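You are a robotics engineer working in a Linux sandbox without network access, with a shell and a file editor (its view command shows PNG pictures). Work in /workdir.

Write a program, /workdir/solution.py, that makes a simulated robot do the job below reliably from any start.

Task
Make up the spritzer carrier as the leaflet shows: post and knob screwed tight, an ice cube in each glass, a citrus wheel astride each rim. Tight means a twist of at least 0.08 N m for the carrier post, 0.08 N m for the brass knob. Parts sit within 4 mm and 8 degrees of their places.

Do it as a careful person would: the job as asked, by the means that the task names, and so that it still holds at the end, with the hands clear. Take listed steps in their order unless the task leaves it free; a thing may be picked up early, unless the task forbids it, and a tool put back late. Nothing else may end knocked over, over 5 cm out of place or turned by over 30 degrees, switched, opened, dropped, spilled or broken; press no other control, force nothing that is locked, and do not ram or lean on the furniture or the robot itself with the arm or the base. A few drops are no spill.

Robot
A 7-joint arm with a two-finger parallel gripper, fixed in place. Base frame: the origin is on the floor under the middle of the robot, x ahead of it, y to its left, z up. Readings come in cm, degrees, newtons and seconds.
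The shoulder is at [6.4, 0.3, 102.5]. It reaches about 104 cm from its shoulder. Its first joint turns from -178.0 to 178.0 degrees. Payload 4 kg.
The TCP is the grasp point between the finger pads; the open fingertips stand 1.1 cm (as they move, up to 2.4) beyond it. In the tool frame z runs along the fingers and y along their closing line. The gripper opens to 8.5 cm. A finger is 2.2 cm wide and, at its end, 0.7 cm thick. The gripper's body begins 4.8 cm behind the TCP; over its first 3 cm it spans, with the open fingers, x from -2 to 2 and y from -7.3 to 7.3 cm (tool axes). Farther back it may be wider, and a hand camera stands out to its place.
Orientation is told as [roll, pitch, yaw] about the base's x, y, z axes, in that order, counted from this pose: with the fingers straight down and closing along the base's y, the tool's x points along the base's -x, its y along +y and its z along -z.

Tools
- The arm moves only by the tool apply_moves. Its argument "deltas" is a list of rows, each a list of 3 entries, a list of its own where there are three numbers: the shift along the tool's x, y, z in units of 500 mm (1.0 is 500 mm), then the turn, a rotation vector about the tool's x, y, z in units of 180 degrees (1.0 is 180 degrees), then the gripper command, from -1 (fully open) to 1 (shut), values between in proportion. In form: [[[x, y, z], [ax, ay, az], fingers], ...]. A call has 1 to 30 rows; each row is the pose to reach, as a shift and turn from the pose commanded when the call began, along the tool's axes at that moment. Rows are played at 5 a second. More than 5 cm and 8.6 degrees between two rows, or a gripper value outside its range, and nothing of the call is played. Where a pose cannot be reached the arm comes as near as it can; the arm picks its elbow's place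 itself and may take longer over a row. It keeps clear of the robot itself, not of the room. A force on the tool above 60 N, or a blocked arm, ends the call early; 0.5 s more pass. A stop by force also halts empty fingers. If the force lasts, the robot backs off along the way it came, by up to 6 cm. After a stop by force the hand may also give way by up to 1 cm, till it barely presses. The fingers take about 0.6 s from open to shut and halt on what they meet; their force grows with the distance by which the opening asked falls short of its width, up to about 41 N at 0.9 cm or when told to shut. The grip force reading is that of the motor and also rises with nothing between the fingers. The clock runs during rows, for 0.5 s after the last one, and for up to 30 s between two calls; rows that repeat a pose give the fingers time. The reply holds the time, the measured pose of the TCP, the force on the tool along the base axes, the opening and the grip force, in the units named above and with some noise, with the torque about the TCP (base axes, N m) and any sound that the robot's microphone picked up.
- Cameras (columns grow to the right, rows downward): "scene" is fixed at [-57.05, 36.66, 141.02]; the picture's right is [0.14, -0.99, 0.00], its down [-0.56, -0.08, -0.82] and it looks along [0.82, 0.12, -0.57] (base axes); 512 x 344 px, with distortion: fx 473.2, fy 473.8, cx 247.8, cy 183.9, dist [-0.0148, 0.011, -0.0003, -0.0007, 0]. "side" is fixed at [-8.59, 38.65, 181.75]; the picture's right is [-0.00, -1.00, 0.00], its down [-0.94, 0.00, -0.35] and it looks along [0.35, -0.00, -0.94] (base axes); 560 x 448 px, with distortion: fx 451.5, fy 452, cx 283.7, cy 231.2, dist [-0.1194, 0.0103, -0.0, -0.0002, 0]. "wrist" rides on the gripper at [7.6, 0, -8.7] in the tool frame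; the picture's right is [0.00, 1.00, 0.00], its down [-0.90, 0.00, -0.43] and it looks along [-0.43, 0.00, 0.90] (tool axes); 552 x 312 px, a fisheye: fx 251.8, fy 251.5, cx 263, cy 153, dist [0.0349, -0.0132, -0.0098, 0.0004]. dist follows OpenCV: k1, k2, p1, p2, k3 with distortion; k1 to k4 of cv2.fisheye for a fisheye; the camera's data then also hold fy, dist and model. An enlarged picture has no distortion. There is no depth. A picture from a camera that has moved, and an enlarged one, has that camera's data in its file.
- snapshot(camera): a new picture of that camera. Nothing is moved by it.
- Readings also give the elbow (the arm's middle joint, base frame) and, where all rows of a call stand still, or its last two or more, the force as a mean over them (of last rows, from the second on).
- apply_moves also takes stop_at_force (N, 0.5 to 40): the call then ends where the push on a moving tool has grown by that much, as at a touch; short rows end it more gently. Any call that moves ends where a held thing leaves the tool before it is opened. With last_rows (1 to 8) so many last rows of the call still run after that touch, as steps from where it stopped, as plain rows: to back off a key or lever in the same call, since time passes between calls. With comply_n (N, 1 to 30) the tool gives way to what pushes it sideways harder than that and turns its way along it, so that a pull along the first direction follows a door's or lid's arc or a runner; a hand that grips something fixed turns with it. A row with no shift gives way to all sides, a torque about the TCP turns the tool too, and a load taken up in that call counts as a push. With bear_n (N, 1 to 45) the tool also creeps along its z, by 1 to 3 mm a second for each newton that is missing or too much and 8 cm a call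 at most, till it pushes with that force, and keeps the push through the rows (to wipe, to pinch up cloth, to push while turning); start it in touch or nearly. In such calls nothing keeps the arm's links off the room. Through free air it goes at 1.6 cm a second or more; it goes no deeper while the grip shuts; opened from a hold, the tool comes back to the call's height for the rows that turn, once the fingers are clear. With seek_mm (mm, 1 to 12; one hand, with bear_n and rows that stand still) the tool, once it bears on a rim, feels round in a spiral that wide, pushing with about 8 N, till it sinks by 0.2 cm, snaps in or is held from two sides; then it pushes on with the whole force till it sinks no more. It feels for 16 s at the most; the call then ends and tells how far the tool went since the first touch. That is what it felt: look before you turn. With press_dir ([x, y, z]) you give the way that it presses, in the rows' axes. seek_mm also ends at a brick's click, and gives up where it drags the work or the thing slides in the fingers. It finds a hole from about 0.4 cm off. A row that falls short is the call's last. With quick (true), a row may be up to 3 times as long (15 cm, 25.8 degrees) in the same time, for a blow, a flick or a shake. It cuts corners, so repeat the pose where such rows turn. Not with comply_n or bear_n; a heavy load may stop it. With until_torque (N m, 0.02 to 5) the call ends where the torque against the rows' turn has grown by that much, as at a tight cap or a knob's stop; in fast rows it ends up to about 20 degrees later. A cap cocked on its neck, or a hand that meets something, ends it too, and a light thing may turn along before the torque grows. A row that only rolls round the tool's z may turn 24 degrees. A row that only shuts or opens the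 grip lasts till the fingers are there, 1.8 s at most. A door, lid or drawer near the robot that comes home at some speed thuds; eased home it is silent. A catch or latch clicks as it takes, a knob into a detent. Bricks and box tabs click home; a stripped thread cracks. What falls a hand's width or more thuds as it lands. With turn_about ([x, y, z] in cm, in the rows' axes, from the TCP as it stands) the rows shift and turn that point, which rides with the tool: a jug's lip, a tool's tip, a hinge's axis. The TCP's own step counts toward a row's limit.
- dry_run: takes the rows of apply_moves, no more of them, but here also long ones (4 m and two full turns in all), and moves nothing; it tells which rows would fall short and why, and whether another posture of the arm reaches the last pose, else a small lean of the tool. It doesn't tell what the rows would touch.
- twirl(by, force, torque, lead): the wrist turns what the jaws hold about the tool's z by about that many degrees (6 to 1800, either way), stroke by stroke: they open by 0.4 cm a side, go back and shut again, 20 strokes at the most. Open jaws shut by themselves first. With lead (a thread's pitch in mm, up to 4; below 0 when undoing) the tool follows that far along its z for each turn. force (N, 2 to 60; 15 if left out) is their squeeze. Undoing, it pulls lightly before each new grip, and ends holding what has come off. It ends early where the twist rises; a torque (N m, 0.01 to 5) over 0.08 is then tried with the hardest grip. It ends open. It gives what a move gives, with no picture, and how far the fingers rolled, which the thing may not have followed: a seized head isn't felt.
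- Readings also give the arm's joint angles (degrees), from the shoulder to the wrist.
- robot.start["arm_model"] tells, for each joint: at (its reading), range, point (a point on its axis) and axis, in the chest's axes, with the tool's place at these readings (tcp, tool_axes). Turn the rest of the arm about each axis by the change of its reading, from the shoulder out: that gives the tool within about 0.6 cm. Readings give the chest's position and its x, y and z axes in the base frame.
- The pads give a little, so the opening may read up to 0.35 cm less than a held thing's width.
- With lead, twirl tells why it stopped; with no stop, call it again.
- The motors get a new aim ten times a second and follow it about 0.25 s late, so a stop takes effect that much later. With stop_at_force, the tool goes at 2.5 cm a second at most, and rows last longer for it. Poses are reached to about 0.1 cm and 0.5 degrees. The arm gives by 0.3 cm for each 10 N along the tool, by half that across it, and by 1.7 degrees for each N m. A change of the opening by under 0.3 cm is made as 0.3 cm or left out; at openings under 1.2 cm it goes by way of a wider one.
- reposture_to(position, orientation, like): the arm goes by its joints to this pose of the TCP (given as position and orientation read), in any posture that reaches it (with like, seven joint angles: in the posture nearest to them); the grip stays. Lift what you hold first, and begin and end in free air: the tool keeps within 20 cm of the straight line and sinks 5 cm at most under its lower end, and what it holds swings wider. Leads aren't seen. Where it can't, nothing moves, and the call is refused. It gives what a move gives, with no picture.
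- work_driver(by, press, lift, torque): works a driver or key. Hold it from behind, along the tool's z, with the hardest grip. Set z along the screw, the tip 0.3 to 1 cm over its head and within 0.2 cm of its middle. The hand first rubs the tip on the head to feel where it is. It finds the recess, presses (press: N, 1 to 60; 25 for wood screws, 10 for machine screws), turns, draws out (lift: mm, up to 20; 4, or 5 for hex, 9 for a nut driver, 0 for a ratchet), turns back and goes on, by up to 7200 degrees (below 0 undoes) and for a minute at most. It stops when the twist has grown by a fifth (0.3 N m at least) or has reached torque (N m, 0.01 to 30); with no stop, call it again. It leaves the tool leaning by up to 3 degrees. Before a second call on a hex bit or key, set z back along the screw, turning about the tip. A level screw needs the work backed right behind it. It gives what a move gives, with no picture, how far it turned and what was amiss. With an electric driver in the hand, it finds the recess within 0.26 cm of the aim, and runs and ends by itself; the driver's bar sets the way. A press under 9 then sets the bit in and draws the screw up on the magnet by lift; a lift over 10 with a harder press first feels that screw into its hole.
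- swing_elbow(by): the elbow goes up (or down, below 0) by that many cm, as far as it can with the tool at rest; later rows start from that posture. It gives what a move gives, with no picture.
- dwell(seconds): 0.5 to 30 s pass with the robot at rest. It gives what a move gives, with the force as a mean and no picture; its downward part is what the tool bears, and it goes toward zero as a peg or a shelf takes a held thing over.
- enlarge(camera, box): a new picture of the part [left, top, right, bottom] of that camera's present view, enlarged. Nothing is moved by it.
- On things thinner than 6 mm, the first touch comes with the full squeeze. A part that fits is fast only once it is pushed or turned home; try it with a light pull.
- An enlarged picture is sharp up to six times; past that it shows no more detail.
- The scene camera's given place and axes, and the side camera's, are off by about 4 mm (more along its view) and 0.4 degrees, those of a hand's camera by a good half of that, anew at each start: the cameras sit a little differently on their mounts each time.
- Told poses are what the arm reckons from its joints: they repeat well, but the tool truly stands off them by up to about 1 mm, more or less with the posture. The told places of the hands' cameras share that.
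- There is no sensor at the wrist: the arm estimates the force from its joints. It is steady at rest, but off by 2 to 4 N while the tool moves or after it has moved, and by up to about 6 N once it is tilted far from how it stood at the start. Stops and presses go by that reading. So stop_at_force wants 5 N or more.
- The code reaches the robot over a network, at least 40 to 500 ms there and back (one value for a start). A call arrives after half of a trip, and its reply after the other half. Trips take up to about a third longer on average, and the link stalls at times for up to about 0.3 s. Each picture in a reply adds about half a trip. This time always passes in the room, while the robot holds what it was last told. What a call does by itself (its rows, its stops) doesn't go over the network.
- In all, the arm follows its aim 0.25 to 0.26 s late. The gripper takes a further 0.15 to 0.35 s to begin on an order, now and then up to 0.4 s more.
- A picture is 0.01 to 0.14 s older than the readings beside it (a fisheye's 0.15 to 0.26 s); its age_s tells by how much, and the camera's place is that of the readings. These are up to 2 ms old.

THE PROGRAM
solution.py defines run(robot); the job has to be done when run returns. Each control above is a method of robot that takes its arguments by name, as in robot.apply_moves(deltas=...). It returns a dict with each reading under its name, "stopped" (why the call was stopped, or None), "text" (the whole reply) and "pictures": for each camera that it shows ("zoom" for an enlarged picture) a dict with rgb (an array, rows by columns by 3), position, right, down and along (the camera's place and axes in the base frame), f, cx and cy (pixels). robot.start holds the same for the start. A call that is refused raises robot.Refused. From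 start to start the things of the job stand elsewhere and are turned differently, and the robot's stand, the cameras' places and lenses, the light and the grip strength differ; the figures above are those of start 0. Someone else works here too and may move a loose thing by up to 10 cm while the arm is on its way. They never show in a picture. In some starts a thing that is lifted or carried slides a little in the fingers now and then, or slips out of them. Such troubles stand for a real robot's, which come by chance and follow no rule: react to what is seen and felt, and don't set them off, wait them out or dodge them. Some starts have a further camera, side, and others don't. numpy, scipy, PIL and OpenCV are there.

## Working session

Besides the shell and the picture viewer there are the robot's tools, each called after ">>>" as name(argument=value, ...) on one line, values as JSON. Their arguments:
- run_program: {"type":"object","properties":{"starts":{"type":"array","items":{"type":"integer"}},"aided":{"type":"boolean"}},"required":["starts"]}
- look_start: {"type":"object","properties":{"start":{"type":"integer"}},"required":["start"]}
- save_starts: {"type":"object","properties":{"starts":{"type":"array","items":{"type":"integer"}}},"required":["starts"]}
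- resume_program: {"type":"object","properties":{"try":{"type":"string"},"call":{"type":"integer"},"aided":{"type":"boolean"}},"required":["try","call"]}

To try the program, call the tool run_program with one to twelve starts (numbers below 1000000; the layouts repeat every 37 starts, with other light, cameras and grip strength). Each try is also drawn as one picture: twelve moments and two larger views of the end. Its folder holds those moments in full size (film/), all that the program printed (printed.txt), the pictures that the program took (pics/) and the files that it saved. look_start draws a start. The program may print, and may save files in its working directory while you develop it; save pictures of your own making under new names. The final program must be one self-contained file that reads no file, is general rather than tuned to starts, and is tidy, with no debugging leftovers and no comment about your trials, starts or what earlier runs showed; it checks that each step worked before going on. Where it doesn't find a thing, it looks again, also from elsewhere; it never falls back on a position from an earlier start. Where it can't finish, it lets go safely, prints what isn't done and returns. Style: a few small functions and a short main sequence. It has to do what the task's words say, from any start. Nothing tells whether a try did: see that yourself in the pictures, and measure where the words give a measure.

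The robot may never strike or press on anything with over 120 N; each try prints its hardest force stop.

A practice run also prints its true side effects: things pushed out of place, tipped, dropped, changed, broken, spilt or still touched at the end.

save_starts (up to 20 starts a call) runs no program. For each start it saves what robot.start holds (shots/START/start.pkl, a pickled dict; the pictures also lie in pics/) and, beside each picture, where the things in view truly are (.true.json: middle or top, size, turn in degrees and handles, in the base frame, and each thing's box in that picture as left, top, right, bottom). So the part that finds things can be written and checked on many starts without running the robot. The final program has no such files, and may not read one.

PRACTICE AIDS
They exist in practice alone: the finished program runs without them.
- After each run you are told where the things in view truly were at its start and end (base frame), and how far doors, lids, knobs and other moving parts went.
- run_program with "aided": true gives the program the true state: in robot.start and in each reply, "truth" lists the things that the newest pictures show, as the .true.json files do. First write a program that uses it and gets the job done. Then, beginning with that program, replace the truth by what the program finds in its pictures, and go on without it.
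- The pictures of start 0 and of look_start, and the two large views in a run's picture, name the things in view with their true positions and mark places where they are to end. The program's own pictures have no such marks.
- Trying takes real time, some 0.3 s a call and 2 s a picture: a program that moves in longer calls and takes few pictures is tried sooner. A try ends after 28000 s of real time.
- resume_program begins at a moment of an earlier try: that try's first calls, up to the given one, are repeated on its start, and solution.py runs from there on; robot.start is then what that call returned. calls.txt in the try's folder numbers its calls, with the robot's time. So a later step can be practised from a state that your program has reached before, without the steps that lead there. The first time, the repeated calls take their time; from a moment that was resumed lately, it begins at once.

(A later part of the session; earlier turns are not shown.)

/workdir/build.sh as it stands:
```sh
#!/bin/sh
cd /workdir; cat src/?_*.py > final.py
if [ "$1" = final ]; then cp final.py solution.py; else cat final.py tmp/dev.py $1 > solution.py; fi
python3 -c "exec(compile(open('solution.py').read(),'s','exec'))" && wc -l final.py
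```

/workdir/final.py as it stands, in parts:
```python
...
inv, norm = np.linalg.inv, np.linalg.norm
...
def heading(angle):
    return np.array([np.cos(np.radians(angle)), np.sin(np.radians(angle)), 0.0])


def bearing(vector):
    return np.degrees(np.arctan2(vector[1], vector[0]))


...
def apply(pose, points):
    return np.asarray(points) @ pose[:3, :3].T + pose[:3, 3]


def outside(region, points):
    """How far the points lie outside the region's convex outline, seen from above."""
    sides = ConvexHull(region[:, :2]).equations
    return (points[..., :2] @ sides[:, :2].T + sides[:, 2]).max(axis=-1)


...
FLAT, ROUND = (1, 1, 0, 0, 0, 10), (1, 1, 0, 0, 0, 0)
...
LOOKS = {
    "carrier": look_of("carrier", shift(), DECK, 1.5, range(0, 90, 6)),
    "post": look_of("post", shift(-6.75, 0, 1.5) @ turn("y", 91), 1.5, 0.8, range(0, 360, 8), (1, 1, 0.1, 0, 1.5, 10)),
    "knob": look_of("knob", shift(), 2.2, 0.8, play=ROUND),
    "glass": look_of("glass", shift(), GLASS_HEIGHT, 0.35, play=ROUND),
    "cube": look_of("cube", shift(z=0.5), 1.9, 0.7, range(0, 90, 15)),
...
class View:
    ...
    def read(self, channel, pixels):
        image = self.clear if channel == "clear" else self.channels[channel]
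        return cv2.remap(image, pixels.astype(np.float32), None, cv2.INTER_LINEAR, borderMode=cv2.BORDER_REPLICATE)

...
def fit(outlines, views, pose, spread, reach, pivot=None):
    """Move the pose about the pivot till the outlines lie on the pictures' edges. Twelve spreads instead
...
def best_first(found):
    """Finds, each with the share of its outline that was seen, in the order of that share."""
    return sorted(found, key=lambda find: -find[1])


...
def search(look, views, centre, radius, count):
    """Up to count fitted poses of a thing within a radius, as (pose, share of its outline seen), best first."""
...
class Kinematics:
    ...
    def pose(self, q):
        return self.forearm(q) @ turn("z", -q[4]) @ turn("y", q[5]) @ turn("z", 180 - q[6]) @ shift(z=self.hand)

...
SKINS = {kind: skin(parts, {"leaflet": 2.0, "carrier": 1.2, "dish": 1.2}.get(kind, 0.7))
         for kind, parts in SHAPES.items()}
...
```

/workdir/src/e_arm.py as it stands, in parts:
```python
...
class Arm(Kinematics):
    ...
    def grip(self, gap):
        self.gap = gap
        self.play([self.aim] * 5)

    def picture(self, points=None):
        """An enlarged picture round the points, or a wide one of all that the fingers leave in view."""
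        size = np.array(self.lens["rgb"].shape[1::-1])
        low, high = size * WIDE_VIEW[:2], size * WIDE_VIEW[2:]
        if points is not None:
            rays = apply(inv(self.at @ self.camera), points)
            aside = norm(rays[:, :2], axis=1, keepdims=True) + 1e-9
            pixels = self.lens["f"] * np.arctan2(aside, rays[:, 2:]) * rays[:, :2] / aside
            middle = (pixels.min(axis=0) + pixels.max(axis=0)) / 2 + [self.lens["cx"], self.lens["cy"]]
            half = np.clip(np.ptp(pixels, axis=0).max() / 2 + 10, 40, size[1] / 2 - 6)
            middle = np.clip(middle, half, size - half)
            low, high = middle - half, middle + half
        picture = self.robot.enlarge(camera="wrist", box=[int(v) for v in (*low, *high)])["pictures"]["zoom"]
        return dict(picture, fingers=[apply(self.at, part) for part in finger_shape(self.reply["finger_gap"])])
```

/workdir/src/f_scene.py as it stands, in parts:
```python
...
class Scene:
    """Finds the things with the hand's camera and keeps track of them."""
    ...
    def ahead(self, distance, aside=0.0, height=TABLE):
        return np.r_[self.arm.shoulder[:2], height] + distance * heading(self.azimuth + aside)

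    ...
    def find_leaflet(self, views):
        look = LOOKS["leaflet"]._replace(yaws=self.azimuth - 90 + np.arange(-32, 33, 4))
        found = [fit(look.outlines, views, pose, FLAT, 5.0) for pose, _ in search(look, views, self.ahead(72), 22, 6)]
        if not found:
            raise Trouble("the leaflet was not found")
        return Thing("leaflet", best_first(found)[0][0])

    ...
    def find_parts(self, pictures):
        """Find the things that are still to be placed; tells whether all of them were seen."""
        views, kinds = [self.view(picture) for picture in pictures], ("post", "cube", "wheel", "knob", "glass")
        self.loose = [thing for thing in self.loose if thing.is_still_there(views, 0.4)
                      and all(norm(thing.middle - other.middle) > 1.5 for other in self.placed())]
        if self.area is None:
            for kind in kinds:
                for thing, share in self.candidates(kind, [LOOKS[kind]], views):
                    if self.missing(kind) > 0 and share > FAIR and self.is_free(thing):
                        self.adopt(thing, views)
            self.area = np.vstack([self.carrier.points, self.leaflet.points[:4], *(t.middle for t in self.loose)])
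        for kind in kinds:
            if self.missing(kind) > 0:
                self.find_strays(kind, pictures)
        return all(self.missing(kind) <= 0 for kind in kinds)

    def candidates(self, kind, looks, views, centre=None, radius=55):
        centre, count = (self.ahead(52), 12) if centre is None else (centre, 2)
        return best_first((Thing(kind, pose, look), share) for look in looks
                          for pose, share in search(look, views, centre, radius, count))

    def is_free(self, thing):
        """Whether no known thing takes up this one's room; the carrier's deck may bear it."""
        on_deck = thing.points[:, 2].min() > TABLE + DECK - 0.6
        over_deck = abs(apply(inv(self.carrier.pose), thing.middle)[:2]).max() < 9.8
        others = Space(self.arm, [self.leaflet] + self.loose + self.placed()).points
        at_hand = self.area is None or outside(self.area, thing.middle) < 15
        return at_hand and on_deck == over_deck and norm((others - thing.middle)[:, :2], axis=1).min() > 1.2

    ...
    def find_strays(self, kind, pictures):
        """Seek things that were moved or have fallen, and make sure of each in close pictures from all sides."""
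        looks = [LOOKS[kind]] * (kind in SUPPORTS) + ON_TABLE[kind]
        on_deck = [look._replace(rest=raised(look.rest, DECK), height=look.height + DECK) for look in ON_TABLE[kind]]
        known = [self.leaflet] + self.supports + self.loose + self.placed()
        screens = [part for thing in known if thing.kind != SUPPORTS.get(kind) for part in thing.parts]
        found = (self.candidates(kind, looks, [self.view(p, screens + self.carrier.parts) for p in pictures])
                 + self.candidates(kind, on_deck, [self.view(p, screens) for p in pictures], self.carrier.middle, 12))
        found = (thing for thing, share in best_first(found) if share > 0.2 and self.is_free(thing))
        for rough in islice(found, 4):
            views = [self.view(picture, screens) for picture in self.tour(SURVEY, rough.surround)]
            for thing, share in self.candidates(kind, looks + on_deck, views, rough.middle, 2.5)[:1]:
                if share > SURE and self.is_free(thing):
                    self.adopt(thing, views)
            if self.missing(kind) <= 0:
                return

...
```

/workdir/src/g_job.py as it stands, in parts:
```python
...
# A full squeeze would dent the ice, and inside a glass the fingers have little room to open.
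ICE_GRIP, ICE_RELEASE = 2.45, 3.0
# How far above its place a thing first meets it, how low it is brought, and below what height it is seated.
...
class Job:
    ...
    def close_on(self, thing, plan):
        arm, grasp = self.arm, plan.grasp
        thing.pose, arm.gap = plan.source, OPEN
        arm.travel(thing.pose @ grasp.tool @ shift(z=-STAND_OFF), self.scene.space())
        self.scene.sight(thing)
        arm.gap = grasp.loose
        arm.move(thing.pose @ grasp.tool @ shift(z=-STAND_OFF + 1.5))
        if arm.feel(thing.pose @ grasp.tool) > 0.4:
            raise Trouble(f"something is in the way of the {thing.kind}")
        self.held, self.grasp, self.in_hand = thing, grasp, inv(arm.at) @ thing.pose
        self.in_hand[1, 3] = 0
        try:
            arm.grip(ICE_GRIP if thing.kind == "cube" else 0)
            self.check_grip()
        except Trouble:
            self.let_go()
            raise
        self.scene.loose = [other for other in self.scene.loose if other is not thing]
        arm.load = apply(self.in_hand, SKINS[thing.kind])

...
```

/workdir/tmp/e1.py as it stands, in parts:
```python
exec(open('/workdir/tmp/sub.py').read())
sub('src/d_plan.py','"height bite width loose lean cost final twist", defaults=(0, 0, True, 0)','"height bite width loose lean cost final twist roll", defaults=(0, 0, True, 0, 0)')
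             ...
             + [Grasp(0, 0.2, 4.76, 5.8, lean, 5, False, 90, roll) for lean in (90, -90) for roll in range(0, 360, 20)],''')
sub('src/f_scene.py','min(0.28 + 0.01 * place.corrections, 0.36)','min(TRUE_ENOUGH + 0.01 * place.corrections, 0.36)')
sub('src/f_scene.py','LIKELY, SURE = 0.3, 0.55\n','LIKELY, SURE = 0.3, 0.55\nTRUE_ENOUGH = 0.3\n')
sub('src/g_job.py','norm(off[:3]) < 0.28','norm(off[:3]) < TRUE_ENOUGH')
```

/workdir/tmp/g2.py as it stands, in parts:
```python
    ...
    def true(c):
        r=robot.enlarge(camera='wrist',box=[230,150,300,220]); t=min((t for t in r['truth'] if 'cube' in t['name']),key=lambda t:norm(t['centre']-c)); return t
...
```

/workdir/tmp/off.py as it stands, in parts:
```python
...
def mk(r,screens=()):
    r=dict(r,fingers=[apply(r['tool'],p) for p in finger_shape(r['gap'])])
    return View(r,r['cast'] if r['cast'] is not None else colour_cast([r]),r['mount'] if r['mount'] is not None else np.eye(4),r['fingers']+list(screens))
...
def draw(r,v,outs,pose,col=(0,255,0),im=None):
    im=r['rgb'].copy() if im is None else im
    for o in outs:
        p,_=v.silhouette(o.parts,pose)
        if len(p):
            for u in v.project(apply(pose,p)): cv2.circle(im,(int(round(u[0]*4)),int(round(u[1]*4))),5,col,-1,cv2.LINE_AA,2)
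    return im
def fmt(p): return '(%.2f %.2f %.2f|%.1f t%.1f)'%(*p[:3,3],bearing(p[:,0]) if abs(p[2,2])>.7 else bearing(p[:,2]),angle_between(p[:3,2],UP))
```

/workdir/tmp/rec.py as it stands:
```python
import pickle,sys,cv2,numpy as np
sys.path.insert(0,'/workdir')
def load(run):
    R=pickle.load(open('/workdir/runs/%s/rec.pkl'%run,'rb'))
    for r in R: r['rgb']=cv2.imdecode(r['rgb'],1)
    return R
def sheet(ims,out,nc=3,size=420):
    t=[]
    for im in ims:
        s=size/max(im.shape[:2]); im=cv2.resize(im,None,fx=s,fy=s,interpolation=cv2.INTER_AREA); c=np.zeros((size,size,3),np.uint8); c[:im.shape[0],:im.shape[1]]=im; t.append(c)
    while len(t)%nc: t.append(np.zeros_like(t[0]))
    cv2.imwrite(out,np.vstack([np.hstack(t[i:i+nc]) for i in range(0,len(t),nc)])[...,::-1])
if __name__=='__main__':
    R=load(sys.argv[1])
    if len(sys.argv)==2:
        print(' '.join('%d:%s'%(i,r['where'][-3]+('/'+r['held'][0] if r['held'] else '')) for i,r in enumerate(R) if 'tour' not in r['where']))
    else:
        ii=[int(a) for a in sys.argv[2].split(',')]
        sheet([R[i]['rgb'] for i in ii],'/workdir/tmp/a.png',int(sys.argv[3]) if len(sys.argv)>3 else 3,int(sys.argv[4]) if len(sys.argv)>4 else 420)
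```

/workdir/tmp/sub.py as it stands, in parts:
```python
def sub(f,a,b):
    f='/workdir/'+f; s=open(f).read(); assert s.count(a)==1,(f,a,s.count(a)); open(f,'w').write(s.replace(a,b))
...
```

```bash
cd /workdir && cat tmp/sub.py && python3 - <<'E'
exec(open('tmp/sub.py').read())
f='src/f_scene.py'
sub(f,"""        if self.area is None:
            for kind in kinds:""","""        if not self.begun:
            for kind in kinds:""")
sub(f,"centre=None, radius=55):","centre=None, radius=68):")
sub(f,"""        at_hand = self.area is None or outside(self.area, thing.middle) < 15
        return at_hand and on_deck == over_deck""","""        return on_deck == over_deck""")
sub(f,"""        found = (thing for thing, share in best_first(found) if share > 0.2 and self.is_free(thing))
""","""        found = (thing for thing, share in best_first(found)
                 if share > 0.2 and outside(self.area, thing.middle) < 15 and self.is_free(thing))
""")
f='src/g_job.py'
sub(f,"ICE_GRIP, ICE_RELEASE = 2.45, 3.0","ICE_GRIP, ICE_RELEASE = 2.38, 3.0")
sub(f,"""            arm.grip(ICE_GRIP if thing.kind == "cube" else 0)""","""            arm.pinch(ICE_GRIP if thing.kind == "cube" else 0)""")
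f='src/e_arm.py'
sub(f,"""    def picture(self, points=None):""","""    def pinch(self, gap):
        \"\"\"Shut the fingers on a thing, and go on shutting if they rebound from their first touch.\"\"\"
        try:
            self.grip(gap)
        except Trouble:
            self.grip(gap)

    def picture(self, points=None):""")
E
./build.sh; cat tmp/off.py | head -40
```

```text
def sub(f,a,b):
    f='/workdir/'+f; s=open(f).read(); assert s.count(a)==1,(f,a,s.count(a)); open(f,'w').write(s.replace(a,b))
def between(f,a,b,new):
    f='/workdir/'+f; s=open(f).read(); i=s.index(a); j=s.index(b,i) if b else len(s); open(f,'w').write(s[:i]+new+s[j:])
1496 final.py
import sys; sys.path.insert(0,'/workdir/tmp')
import rec
exec(open('/workdir/final.py').read())
np.set_printoptions(precision=2,suppress=True,linewidth=200,sign=' ')
def mk(r,screens=()):
    r=dict(r,fingers=[apply(r['tool'],p) for p in finger_shape(r['gap'])])
    return View(r,r['cast'] if r['cast'] is not None else colour_cast([r]),r['mount'] if r['mount'] is not None else np.eye(4),r['fingers']+list(screens))
def true(r,kind,xyz):
    ts=[t for t in r['truth'] or [] if kind in t['name'].split()[-1]]
    return min(ts,key=lambda t:norm(np.array(t['centre'])-xyz)) if ts else None
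def draw(r,v,outs,pose,col=(0,255,0),im=None):
    im=r['rgb'].copy() if im is None else im
    for o in outs:
        p,_=v.silhouette(o.parts,pose)
        if len(p):
            for u in v.project(apply(pose,p)): cv2.circle(im,(int(round(u[0]*4)),int(round(u[1]*4))),5,col,-1,cv2.LINE_AA,2)
    return im
def fmt(p): return '(%.2f %.2f %.2f|%.1f t%.1f)'%(*p[:3,3],bearing(p[:,0]) if abs(p[2,2])>.7 else bearing(p[:,2]),angle_between(p[:3,2],UP))
```

```bash
cd /workdir && cat > tmp/wide.py <<'E'
exec(open('/workdir/tmp/off.py').read())
import glob,os,time,re
seen={}
for d in sorted(glob.glob('/workdir/runs/0[4-6]*_start*'),reverse=True):
    s=int(d.split('start')[1])
    if s not in seen and os.path.exists(d+'/rec.pkl') and os.path.exists(d+'/log.txt') and open(d+'/log.txt').read(8).startswith('survey'): seen[s]=d
part=int(sys.argv[1])
for s,d in list(sorted(seen.items()))[part::2]:
    R=rec.load(os.path.basename(d))
    if len(R)<13: continue
    late=R[12]; az=bearing(R[0]['tool'][:3,3]-[6.4,.3,0]); c=np.array([6.4,.3,74])+52*heading(az)
    V=[mk(dict(r,cast=late['cast'],mount=late['mount'])) for r in R[:7]]
    t=time.time(); o=[]
    for kind,n in (('post',1),('cube',4),('wheel',4),('knob',1),('glass',4)):
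        F=search(LOOKS[kind],V,c,68,12); q=[f[1] for f in F]+[0]*5
        o.append('%s %.2f/%.2f'%(kind[0],q[n-1],q[n])+('!' if q[n-1]<.5 or q[n]>q[n-1]-.12 else ''))
    print(s,*o,'%.0fs'%(time.time()-t),flush=True)
E
(python3 tmp/wide.py 0 > tmp/w0.txt 2>&1 &  python3 tmp/wide.py 1 > tmp/w1.txt 2>&1; wait); sort -n tmp/w0.txt tmp/w1.txt
```

```text
54 p 0.95/0.40 c 0.92/0.38 w 0.65/0.36 k 0.80/0.32 g 0.93/0.27 3s
59 p 0.96/0.56 c 0.88/0.24 w 0.58/0.46! k 0.90/0.48 g 0.95/0.15 3s
61 p 0.96/0.52 c 0.93/0.22 w 0.59/0.40 k 0.89/0.32 g 0.94/0.33 3s
63 p 0.97/0.37 c 0.89/0.23 w 0.72/0.34 k 0.88/0.41 g 0.95/0.29 3s
66 p 0.95/0.52 c 0.86/0.29 w 0.68/0.37 k 0.87/0.37 g 0.90/0.35 3s
67 p 0.95/0.28 c 0.92/0.17 w 0.32/0.28! k 0.78/0.36 g 0.90/0.22 3s
84 p 0.95/0.50 c 0.90/0.40 w 0.69/0.25 k 0.74/0.31 g 0.96/0.34 3s
85 p 0.96/0.53 c 0.89/0.39 w 0.64/0.51 k 0.82/0.52 g 0.93/0.28 3s
86 p 0.96/0.46 c 0.87/0.30 w 0.58/0.35 k 0.84/0.42 g 0.90/0.37 3s
87 p 0.97/0.46 c 0.90/0.29 w 0.71/0.35 k 0.74/0.34 g 0.93/0.42 3s
88 p 0.98/0.43 c 0.89/0.25 w 0.75/0.36 k 0.74/0.35 g 0.95/0.26 3s
89 p 0.96/0.60 c 0.93/0.50 w 0.69/0.36 k 0.88/0.37 g 0.92/0.32 3s
90 p 0.96/0.60 c 0.93/0.21 w 0.70/0.41 k 0.81/0.35 g 0.92/0.32 3s
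92 p 0.97/0.45 c 0.82/0.09 w 0.76/0.41 k 0.87/0.32 g 0.96/0.34 3s
111 p 0.97/0.38 c 0.91/0.20 w 0.62/0.40 k 0.89/0.25 g 0.91/0.32 3s
112 p 0.91/0.62 c 0.88/0.39 w 0.64/0.40 k 0.89/0.30 g 0.93/0.27 3s
113 p 0.91/0.36 c 0.88/0.26 w 0.65/0.32 k 0.69/0.47 g 0.91/0.32 3s
114 p 0.95/0.37 c 0.93/0.43 w 0.76/0.37 k 0.89/0.24 g 0.81/0.36 3s
115 p 0.97/0.47 c 0.89/0.32 w 0.54/0.31 k 0.89/0.33 g 0.94/0.26 3s
116 p 0.97/0.46 c 0.88/0.52 w 0.73/0.30 k 0.89/0.30 g 0.96/0.35 3s
117 p 0.95/0.36 c 0.93/0.23 w 0.70/0.70! k 0.89/0.35 g 0.95/0.29 3s
118 p 0.97/0.42 c 0.91/0.44 w 0.68/0.48 k 0.90/0.46 g 0.93/0.31 3s
120 p 0.97/0.54 c 0.93/0.30 w 0.58/0.39 k 0.86/0.33 g 0.94/0.41 3s
130 p 0.96/0.37 c 0.83/0.29 w 0.64/0.32 k 0.92/0.35 g 0.93/0.35 3s
131 p 0.96/0.54 c 0.92/0.22 w 0.62/0.36 k 0.87/0.32 g 0.95/0.35 3s
132 p 0.95/0.41 c 0.86/0.29 w 0.78/0.68! k 0.93/0.68 g 0.96/0.40 3s
134 p 0.98/0.44 c 0.80/0.22 w 0.65/0.31 k 0.89/0.47 g 0.91/0.33 3s
136 p 0.97/0.48 c 0.88/0.35 w 0.52/0.31 k 0.82/0.44 g 0.95/0.28 3s
138 p 0.98/0.57 c 0.87/0.26 w 0.64/0.31 k 0.89/0.33 g 0.92/0.32 3s
139 p 0.87/0.62 c 0.92/0.14 w 0.72/0.37 k 0.77/0.35 g 0.92/0.36 3s
142 p 0.94/0.45 c 0.88/0.30 w 0.67/0.38 k 0.88/0.32 g 0.95/0.33 3s
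143 p 0.95/0.39 c 0.49/0.22! w 0.71/0.57 k 0.89/0.33 g 0.91/0.30 3s
144 p 0.95/0.45 c 0.91/0.15 w 0.68/0.41 k 0.75/0.33 g 0.94/0.28 3s
145 p 0.97/0.55 c 0.85/0.41 w 0.63/0.40 k 0.86/0.60 g 0.92/0.51 3s
146 p 0.98/0.51 c 0.86/0.33 w 0.61/0.33 k 0.90/0.39 g 0.93/0.30 3s
147 p 0.96/0.52 c 0.90/0.21 w 0.72/0.31 k 0.88/0.29 g 0.92/0.32 3s
```

```bash
cd /workdir && cat > tmp/wide2.py <<'E'
exec(open('/workdir/tmp/off.py').read())
import glob,os,time,re
seen={}
for d in sorted(glob.glob('/workdir/runs/0[4-6]*_start*'),reverse=True):
    s=int(d.split('start')[1])
    if s not in seen and os.path.exists(d+'/rec.pkl') and os.path.exists(d+'/log.txt') and open(d+'/log.txt').read(8).startswith('survey'): seen[s]=d
for s,kinds in ((117,['wheel','knob']),(132,['wheel','knob']),(67,['wheel']),(143,['cube','wheel']),(59,['wheel']),(145,['knob','glass']),(85,['wheel','knob'])):
    d=seen[s]; R=rec.load(os.path.basename(d))
    late=R[12]; az=bearing(R[0]['tool'][:3,3]-[6.4,.3,0]); c=np.array([6.4,.3,74])+52*heading(az)
    V=[mk(dict(r,cast=late['cast'],mount=late['mount'])) for r in R[:7]]
    for kind in kinds:
        print(os.path.basename(d),kind,*['%.0f,%.0f(d%.0f):%.2f'%(*p[:2,3],norm(p[:2,3]-c[:2]),q) for p,q in search(LOOKS[kind],V,c,68,12)[:7]])
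    if s in(117,132): rec.sheet([r['rgb'] for r in R[:7]],'tmp/s%d.png'%s,4,400)
E
python3 tmp/wide2.py; python3 -c "
import cv2,numpy as np
cv2.imwrite('/workdir/tmp/a.png',np.vstack([cv2.imread('/workdir/tmp/s117.png'),cv2.imread('/workdir/tmp/s132.png')]))"
```

```text
059_start117 wheel 58,29(d31):0.78 53,31(d26):0.77 63,28(d36):0.72 48,33(d21):0.70 -17,-0(d67):0.70 -9,-8(d68):0.54 -8,-6(d65):0.37
059_start117 knob 26,70(d25):0.89 62,70(d39):0.35 -18,-0(d68):0.25 63,27(d36):0.24 5,60(d30):0.24 54,31(d27):0.21 35,-19(d65):0.21
056_start132 wheel 62,22(d33):0.89 60,26(d28):0.82 56,36(d20):0.80 58,31(d24):0.78 11,-16(d64):0.68 87,22(d54):0.38 88,20(d56):0.37
056_start132 knob 22,52(d18):0.93 73,71(d46):0.68 -10,-4(d66):0.43 62,68(d36):0.31 -10,-3(d65):0.25 37,-21(d63):0.22 -10,1(d63):0.21
047_start67 wheel 67,33(d25):0.73 64,37(d21):0.63 70,29(d29):0.62 39,70(d32):0.32 98,12(d60):0.28 101,9(d65):0.23 94,16(d56):0.21
061_start143 cube 41,19(d26):0.94 45,15(d32):0.92 36,15(d29):0.53 40,10(d35):0.49 -12,19(d52):0.22 -16,0(d66):0.12 12,-10(d59):0.09
061_start143 wheel 51,33(d20):0.79 62,22(d36):0.75 55,30(d26):0.72 58,26(d31):0.71 -9,-5(d65):0.57 87,20(d59):0.41 92,15(d66):0.36
044_start59 wheel 68,22(d32):0.75 64,24(d27):0.64 73,20(d37):0.61 78,18(d42):0.58 23,61(d28):0.46 101,7(d67):0.32 97,11(d62):0.31
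061_start145 knob 18,42(d19):0.86 72,73(d47):0.60 -13,85(d66):0.50 -10,-3(d65):0.47 62,71(d38):0.26 68,23(d37):0.26 64,32(d29):0.24
061_start145 glass 32,56(d15):0.98 7,59(d34):0.97 18,73(d36):0.93 26,30(d16):0.92 69,22(d39):0.51 61,36(d25):0.30 -23,54(d61):0.23
043_start85 wheel 65,35(d25):0.84 69,20(d35):0.83 68,25(d31):0.69 66,30(d28):0.64 42,55(d16):0.51 94,15(d59):0.34 98,11(d64):0.33
043_start85 knob 36,75(d35):0.82 75,66(d44):0.52 -10,-6(d68):0.42 70,20(d36):0.29 41,57(d17):0.23 66,29(d28):0.21 68,24(d32):0.20
```

View /workdir/tmp/a.png

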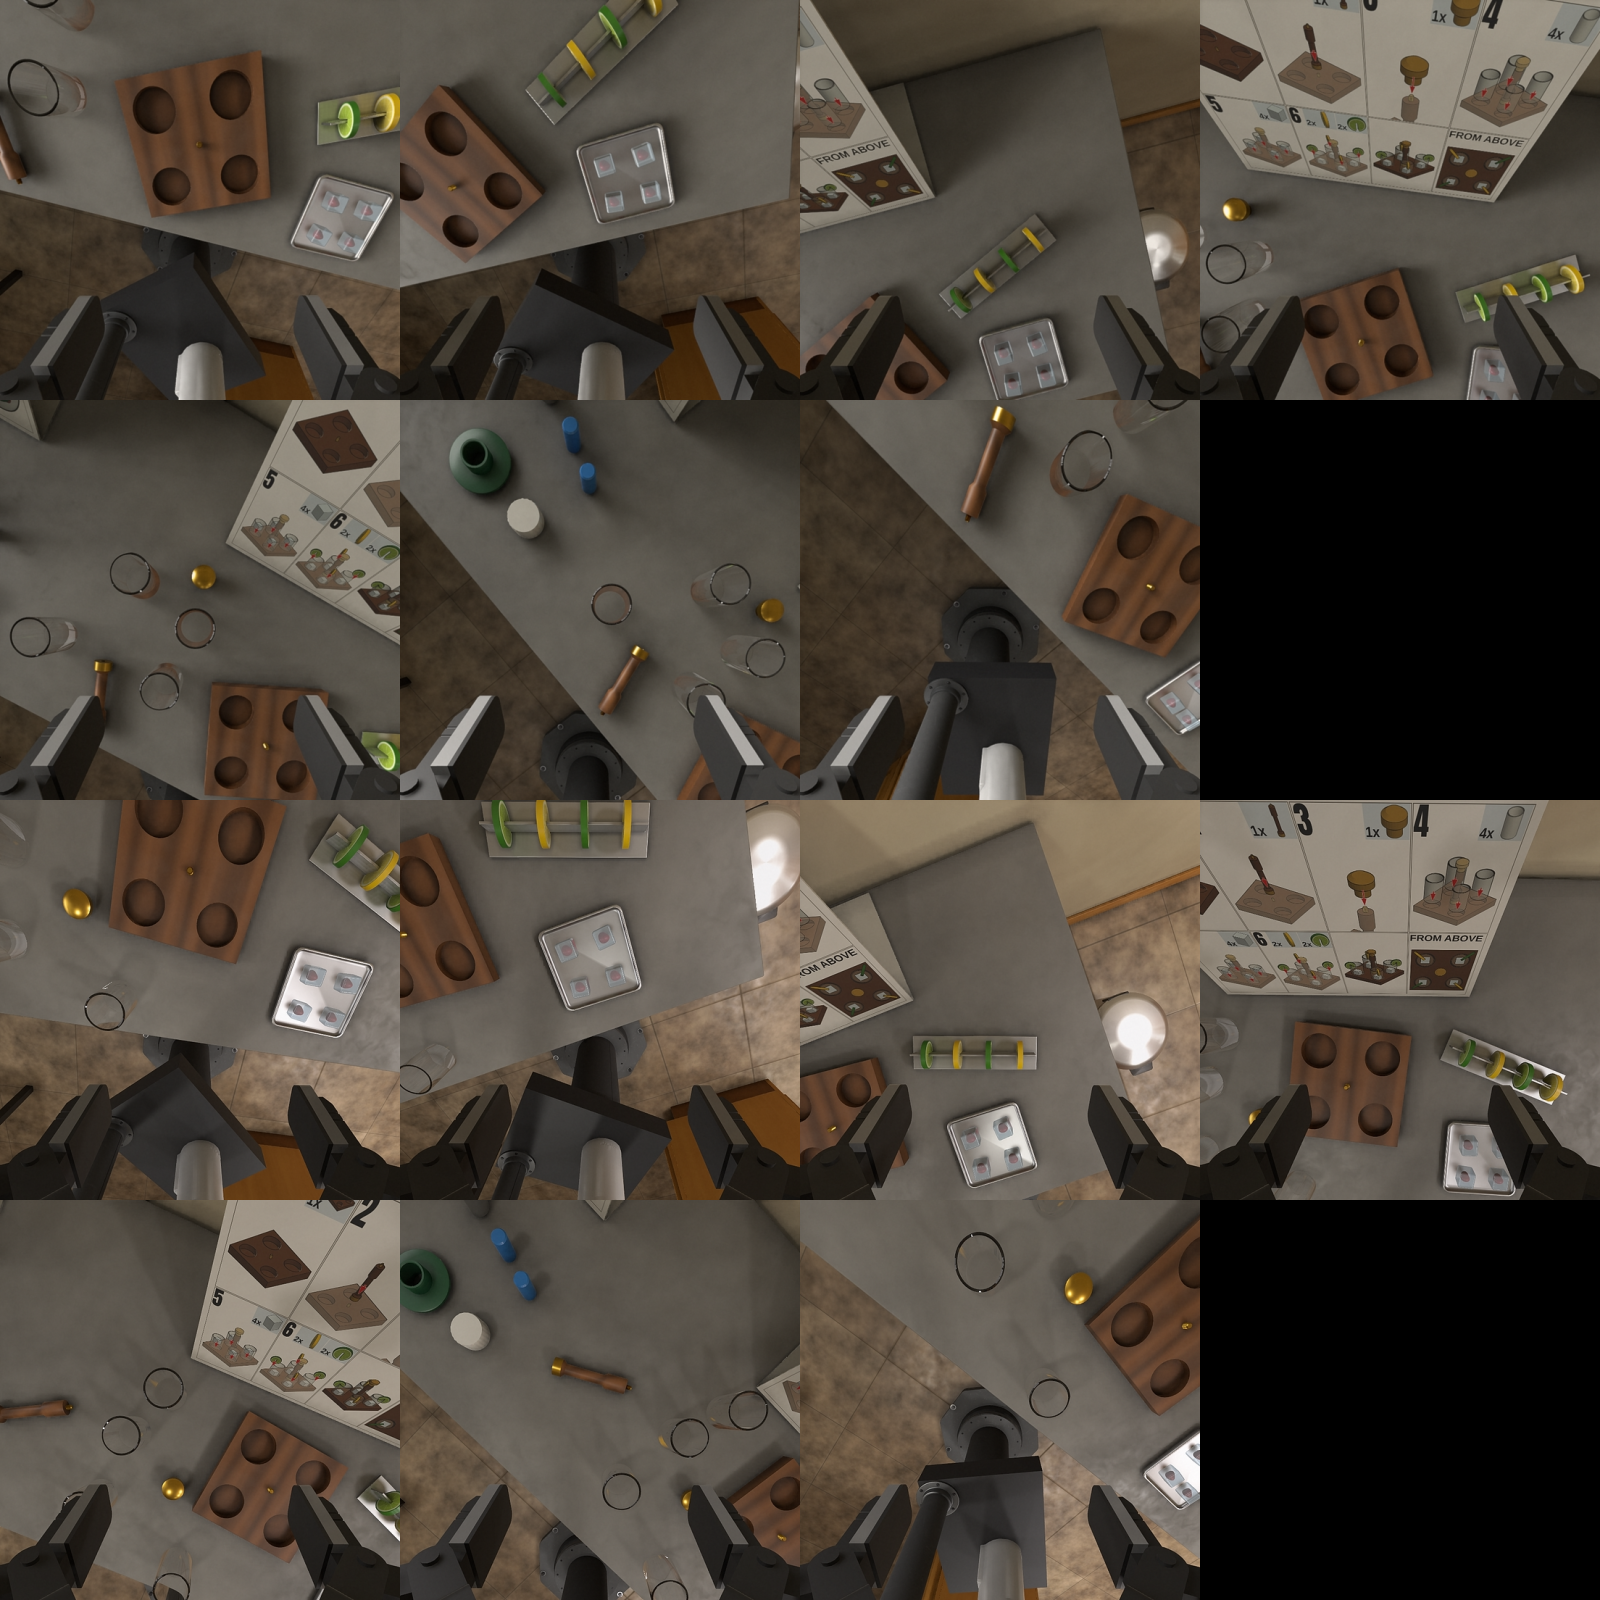

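```bash
cd /workdir && cat > tmp/lay2.py <<'E'
import glob,re,numpy as np,json,pickle
sh=np.array([6.4,.3]); L={}
for f in sorted(glob.glob('runs/*/log.txt')):
    s=int(f.split('start')[1].split('/')[0])
    for l in open(f):
        m=re.search(r'-> survey .*leaflet\(([-\d.]+) ([-\d.]+) [\d.]+\|([-\d.]+)',l)
        if m: L[s%37]=[float(x) for x in m.groups()]; break
for k in range(37):
    T={}
    for f in glob.glob('shots/%d/**/*.true.json'%k,recursive=True):
        j=json.load(open(f)); j=j if isinstance(j,list) else j.get('things',j)
        for t in j:
            if 'centre' in t and any(w in t['name'] for w in('glass','ice cube','wheel','post','knob','carrier')): T[tuple(t['centre'])]=t
    P=np.array(list(T))[:,:2]
    if k not in L: print(k,'-'); continue
    v=np.array(L[k][:2])-sh; az=np.degrees(np.arctan2(v[1],v[0])); rel=np.degrees(np.arctan2(*(P-sh).T[::-1]))-az
    print(k,'az %.0f r %.0f yaw %.0f'%(az,np.linalg.norm(v),L[k][2]+90),'rel %.0f..%.0f'%(rel.min(),rel.max()),*['%.0f'%np.linalg.norm(P-sh-d*v/np.linalg.norm(v),axis=1).max() for d in (48,52,56)])
E
python3 tmp/lay2.py
```

```text
0 az 64 r 69 yaw 46 rel -41..37 39 38 39
1 az 49 r 79 yaw 43 rel -27..36 45 43 41
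2 az 46 r 75 yaw 47 rel -37..41 39 39 40
3 az 52 r 65 yaw 44 rel -43..38 39 39 40
4 az 41 r 70 yaw 43 rel -37..40 38 37 37
5 az 41 r 76 yaw 44 rel -28..43 44 43 43
6 az 57 r 72 yaw 45 rel -38..39 43 43 43
7 az 41 r 71 yaw 45 rel -34..40 41 39 38
8 az 43 r 70 yaw 45 rel -36..38 40 39 38
9 az 56 r 75 yaw 42 rel -39..35 45 45 44
10 az 42 r 74 yaw 45 rel -31..36 36 35 35
11 az 47 r 75 yaw 45 rel -33..41 43 42 42
12 az 49 r 76 yaw 45 rel -23..33 46 43 41
13 az 51 r 75 yaw 44 rel -28..42 48 47 47
14 az 48 r 69 yaw 44 rel -35..42 42 41 40
15 az 42 r 74 yaw 45 rel -26..38 41 40 41
16 az 43 r 75 yaw 45 rel -34..37 42 41 40
17 az 49 r 70 yaw 43 rel -26..49 47 48 49
18 az 58 r 64 yaw 45 rel -48..32 39 40 41
19 az 48 r 75 yaw 45 rel -36..34 42 41 41
20 az 43 r 74 yaw 45 rel -33..31 41 40 39
21 az 54 r 70 yaw 46 rel -33..38 46 45 45
22 az 49 r 75 yaw 46 rel -39..38 44 43 43
23 az 41 r 75 yaw 48 rel -23..37 41 38 37
24 az 55 r 76 yaw 48 rel -35..33 40 40 39
25 az 46 r 74 yaw 44 rel -36..37 40 37 37
26 az 53 r 71 yaw 45 rel -39..38 41 39 36
27 az 41 r 73 yaw 47 rel -28..34 51 49 48
28 az 46 r 73 yaw 52 rel -33..38 39 38 37
29 az 41 r 69 yaw 41 rel -29..52 47 48 50
30 az 61 r 83 yaw 45 rel -37..19 42 42 41
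31 az 50 r 66 yaw 45 rel -35..44 42 43 44
32 az 56 r 65 yaw 45 rel -39..44 42 41 41
33 az 50 r 71 yaw 44 rel -33..40 43 41 41
34 az 56 r 73 yaw 36 rel -42..33 43 43 43
35 az 43 r 74 yaw 42 rel -28..34 39 38 38
36 az 57 r 75 yaw 48 rel -39..28 45 42 41
```

```bash
cd /workdir && python3 - <<'E'
exec(open('tmp/sub.py').read())
f='src/f_scene.py'
sub(f,"""centre=None, radius=68):
        centre, count = (self.ahead(52), 12) if centre is None else (centre, 2)
""","""centre=None, radius=56):
        \"\"\"What looks like a thing of this kind near the centre, or else anywhere between robot and leaflet.\"\"\"
        aside = bearing(self.leaflet.pose[:3, 3] - self.arm.shoulder) - self.azimuth
        centre, count = (self.ahead(54, aside), 18) if centre is None else (centre, 2)
""")
sub(f,"self.ahead(72), 22, 6)]","self.ahead(72), 28, 8)]")
E
./build.sh; cat > tmp/wide.py <<'E'
exec(open('/workdir/tmp/off.py').read())
import glob,os,time,re,types
seen={}
for d in sorted(glob.glob('/workdir/runs/0[3-6]*_start*'),reverse=True):
    s=int(d.split('start')[1])
    if s not in seen and os.path.exists(d+'/rec.pkl') and os.path.exists(d+'/log.txt') and open(d+'/log.txt').read(8).startswith('survey'): seen[s]=d
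part=int(sys.argv[1])
for s,d in list(sorted(seen.items()))[part::2]:
    R=rec.load(os.path.basename(d))
    if len(R)<13: continue
    late=R[12]; S=Scene.__new__(Scene); S.arm=types.SimpleNamespace(shoulder=np.array([6.4,.3,102.5])); S.azimuth=bearing(R[0]['tool'][:3,3]-[6.4,.3,0])
    V=[mk(dict(r,cast=late['cast'],mount=late['mount'])) for r in R[:7]]
    S.leaflet=S.find_leaflet(V); m=re.search(r'leaflet\(([-\d.]+) ([-\d.]+)',open(d+'/log.txt').read())
    t=time.time(); o=['leaf %.1f'%norm(S.leaflet.pose[:2,3]-[float(x) for x in m.groups()])]
    for kind,n in (('post',1),('cube',4),('wheel',4),('knob',1),('glass',4)):
        F=S.candidates(kind,[LOOKS[kind]],V); lp=apply(S.leaflet.pose,SKINS['leaflet'])
        q=[f[1] for f in F if norm((lp-f[0].middle)[:,:2],axis=1).min()>1.2]+[0]*5
        o.append('%s %.2f/%.2f'%(kind[0],q[n-1],q[n])+('!' if q[n-1]<.5 or q[n]>q[n-1]-.12 else ''))
    print(s,*o,flush=True)
E
(python3 tmp/wide.py 0 > tmp/w0.txt 2>&1 &  python3 tmp/wide.py 1 > tmp/w1.txt 2>&1; wait); sort -n tmp/w0.txt tmp/w1.txt
```

```text
1498 final.py
7 leaf 0.1 p 0.97/0.34 c 0.89/0.35 w 0.55/0.32 k 0.92/0.23 g 0.90/0.21
9 leaf 0.2 p 0.96/0.26 c 0.91/0.36 w 0.56/0.29 k 0.83/0.26 g 0.94/0.00
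38 leaf 0.2 p 0.91/0.23 c 0.90/0.28 w 0.71/0.33 k 0.83/0.52 g 0.93/0.32
45 leaf 0.2 p 0.91/0.28 c 0.86/0.24 w 0.58/0.39 k 0.87/0.33 g 0.95/0.21
54 leaf 0.4 p 0.95/0.42 c 0.92/0.45 w 0.67/0.40 k 0.80/0.33 g 0.93/0.18
59 leaf 0.0 p 0.96/0.34 c 0.88/0.23 w 0.58/0.37 k 0.90/0.33 g 0.95/0.18
61 leaf 0.1 p 0.96/0.25 c 0.93/0.28 w 0.59/0.33 k 0.89/0.31 g 0.94/0.26
63 leaf 0.1 p 0.97/0.36 c 0.89/0.37 w 0.72/0.37 k 0.88/0.41 g 0.95/0.29
66 leaf 0.1 p 0.95/0.52 c 0.86/0.40 w 0.68/0.33 k 0.87/0.37 g 0.90/0.36
67 leaf 0.2 p 0.95/0.23 c 0.92/0.22 w 0.63/0.38 k 0.78/0.31 g 0.90/0.21
84 leaf 0.2 p 0.95/0.24 c 0.90/0.46 w 0.69/0.37 k 0.74/0.31 g 0.96/0.36
85 leaf 0.2 p 0.96/0.35 c 0.89/0.38 w 0.64/0.51 k 0.84/0.52 g 0.93/0.00
86 leaf 0.6 p 0.96/0.49 c 0.87/0.20 w 0.58/0.39 k 0.83/0.32 g 0.90/0.00
87 leaf 0.1 p 0.97/0.46 c 0.90/0.26 w 0.71/0.33 k 0.74/0.36 g 0.93/0.28
88 leaf 0.1 p 0.98/0.36 c 0.89/0.28 w 0.75/0.35 k 0.74/0.35 g 0.95/0.29
89 leaf 0.2 p 0.96/0.29 c 0.93/0.29 w 0.68/0.36 k 0.88/0.37 g 0.92/0.23
90 leaf 0.3 p 0.96/0.37 c 0.93/0.36 w 0.70/0.45 k 0.81/0.35 g 0.92/0.20
92 leaf 38.7 p 0.97/0.34 c 0.91/0.36 w 0.77/0.41 k 0.87/0.27 g 0.96/0.44
111 leaf 0.1 p 0.97/0.25 c 0.91/0.23 w 0.62/0.36 k 0.89/0.27 g 0.91/0.30
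112 leaf 0.4 p 0.91/0.37 c 0.88/0.35 w 0.64/0.31 k 0.89/0.30 g 0.93/0.00
113 leaf 8.9 p 0.91/0.36 c 0.88/0.32 w 0.65/0.36 k 0.69/0.44 g 0.91/0.39
114 leaf 0.1 p 0.95/0.26 c 0.93/0.52 w 0.76/0.35 k 0.89/0.27 g 0.81/0.34
115 leaf 0.2 p 0.97/0.36 c 0.89/0.27 w 0.55/0.29 k 0.89/0.33 g 0.94/0.26
116 leaf 0.3 p 0.97/0.39 c 0.88/0.48 w 0.73/0.43 k 0.89/0.45 g 0.96/0.27
117 leaf 0.3 p 0.95/0.36 c 0.93/0.17 w 0.70/0.36 k 0.89/0.24 g 0.95/0.21
118 leaf 0.4 p 0.97/0.37 c 0.91/0.36 w 0.68/0.37 k 0.90/0.31 g 0.93/0.22
120 leaf 0.2 p 0.97/0.26 c 0.93/0.30 w 0.58/0.38 k 0.86/0.33 g 0.94/0.20
130 leaf 0.2 p 0.96/0.28 c 0.83/0.31 w 0.64/0.43 k 0.92/0.33 g 0.93/0.22
131 leaf 0.2 p 0.96/0.31 c 0.92/0.32 w 0.62/0.36 k 0.87/0.32 g 0.95/0.32
132 leaf 0.1 p 0.95/0.36 c 0.86/0.22 w 0.78/0.40 k 0.93/0.68 g 0.96/0.45
134 leaf 0.2 p 0.98/0.47 c 0.80/0.41 w 0.65/0.37 k 0.89/0.32 g 0.91/0.28
136 leaf 0.1 p 0.97/0.31 c 0.88/0.39 w 0.52/0.28 k 0.82/0.24 g 0.95/0.28
138 leaf 0.2 p 0.98/0.26 c 0.87/0.16 w 0.64/0.30 k 0.89/0.29 g 0.92/0.22
139 leaf 0.2 p 0.87/0.33 c 0.92/0.21 w 0.72/0.42 k 0.77/0.35 g 0.92/0.21
142 leaf 0.1 p 0.94/0.35 c 0.88/0.30 w 0.67/0.41 k 0.88/0.32 g 0.95/0.27
143 leaf 0.3 p 0.95/0.34 c 0.52/0.26 w 0.71/0.35 k 0.89/0.33 g 0.91/0.30
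144 leaf 0.3 p 0.95/0.36 c 0.91/0.33 w 0.68/0.41 k 0.75/0.26 g 0.94/0.28
145 leaf 0.1 p 0.97/0.37 c 0.85/0.33 w 0.61/0.40 k 0.86/0.55 g 0.92/0.51
146 leaf 0.1 p 0.98/0.36 c 0.86/0.57 w 0.61/0.29 k 0.90/0.28 g 0.93/0.16
147 leaf 0.3 p 0.96/0.34 c 0.90/0.50 w 0.73/0.31 k 0.88/0.29 g 0.92/0.26
```

```bash
cd /workdir && cat > tmp/wide2.py <<'E'
exec(open('/workdir/tmp/off.py').read())
import glob,os,time,re,types
seen={}
for d in sorted(glob.glob('/workdir/runs/0[3-6]*_start*'),reverse=True):
    s=int(d.split('start')[1])
    if s not in seen and os.path.exists(d+'/rec.pkl') and os.path.exists(d+'/log.txt') and open(d+'/log.txt').read(8).startswith('survey'): seen[s]=d
ims=[]
for s,d in sorted(seen.items()):
    if len(sys.argv)>1 and str(s) not in sys.argv: continue
    R=rec.load(os.path.basename(d))
    if len(R)<13: continue
    late=R[12]; az=bearing(R[0]['tool'][:3,3]-[6.4,.3,0]); c=np.array([6.4,.3,74])+72*heading(az)
    V=[mk(dict(r,cast=late['cast'],mount=None)) for r in R[:7]]
    look = LOOKS["leaflet"]._replace(yaws=az - 90 + np.arange(-32, 33, 4))
    F=search(look,V,c,28,8); G=[fit(look.outlines,V,p,FLAT,5.0) for p,_ in F]
    print(s,'az%.0f'%az,re.search(r'leaflet\(.*\)',open(d+'/log.txt').read()).group(0))
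    for (p,q),(p2,q2) in zip(F,G): print('   ',fmt(p),'%.2f'%q,'->',fmt(p2),'%.2f'%q2)
    b=best_first(G)[0][0]
    for i in (3,4,5): ims.append(draw(R[i],V[i],look.outlines,b))
rec.sheet(ims,'tmp/a.png',3,450)
E
python3 tmp/wide2.py 92 113
```

```text
92 az50 leaflet(40.32 53.99 74.00|-45.2 t0.0)
    (78.63 48.59 74.00|-45.2 t0.0) 0.48 -> (78.64 48.58 74.00|-45.1 t0.0) 0.49
    (61.49 78.15 74.00|-44.9 t0.0) 0.26 -> (61.49 78.15 74.00|-44.9 t0.0) 0.26
    (52.17 63.17 74.00|-48.2 t0.0) 0.21 -> (51.74 62.85 74.00|-48.9 t0.0) 0.16
    (52.26 49.78 74.00|-40.0 t0.0) 0.18 -> (52.42 49.48 74.00|-38.7 t0.0) 0.20
    (44.24 72.01 74.00|-47.5 t0.0) 0.14 -> (44.52 72.01 74.00|-51.0 t0.0) 0.20
    (41.12 33.24 74.00|-47.2 t0.0) 0.12 -> (40.24 32.81 74.00|-48.3 t0.0) 0.11
    (65.96 48.23 74.00|-15.6 t0.0) 0.10 -> (67.01 48.20 74.00|-8.3 t0.0) 0.14
    (32.00 43.34 74.00|-41.5 t0.0) 0.10 -> (34.07 41.34 74.00|-41.3 t0.0) 0.13
113 az49 leaflet(58.27 54.58 74.00|-42.6 t0.0)
    (53.89 46.84 74.00|-37.4 t0.0) 0.70 -> (53.83 46.68 74.00|-37.0 t0.0) 0.50
    (68.47 48.59 74.00|-37.4 t0.0) 0.31 -> (68.98 48.14 74.00|-24.1 t0.0) 0.14
    (56.90 27.57 74.00|-41.6 t0.0) 0.25 -> (57.72 26.65 74.00|-38.5 t0.0) 0.15
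    (60.73 62.72 74.00|-40.8 t0.0) 0.22 -> (61.85 61.80 74.00|-40.2 t0.0) 0.25
    (64.44 79.22 74.00|-23.9 t0.0) 0.21 -> (64.35 79.01 74.00|-23.0 t0.0) 0.10
    (50.94 70.69 74.00|-41.4 t0.0) 0.14 -> (51.85 70.81 74.00|-39.7 t0.0) 0.09
    (42.91 52.59 74.00|-40.3 t0.0) 0.11 -> (44.21 51.41 74.00|-34.6 t0.0) 0.15
    (31.34 67.08 74.00|-52.7 t0.0) 0.08 -> (31.27 65.67 74.00|-46.6 t0.0) 0.09
```

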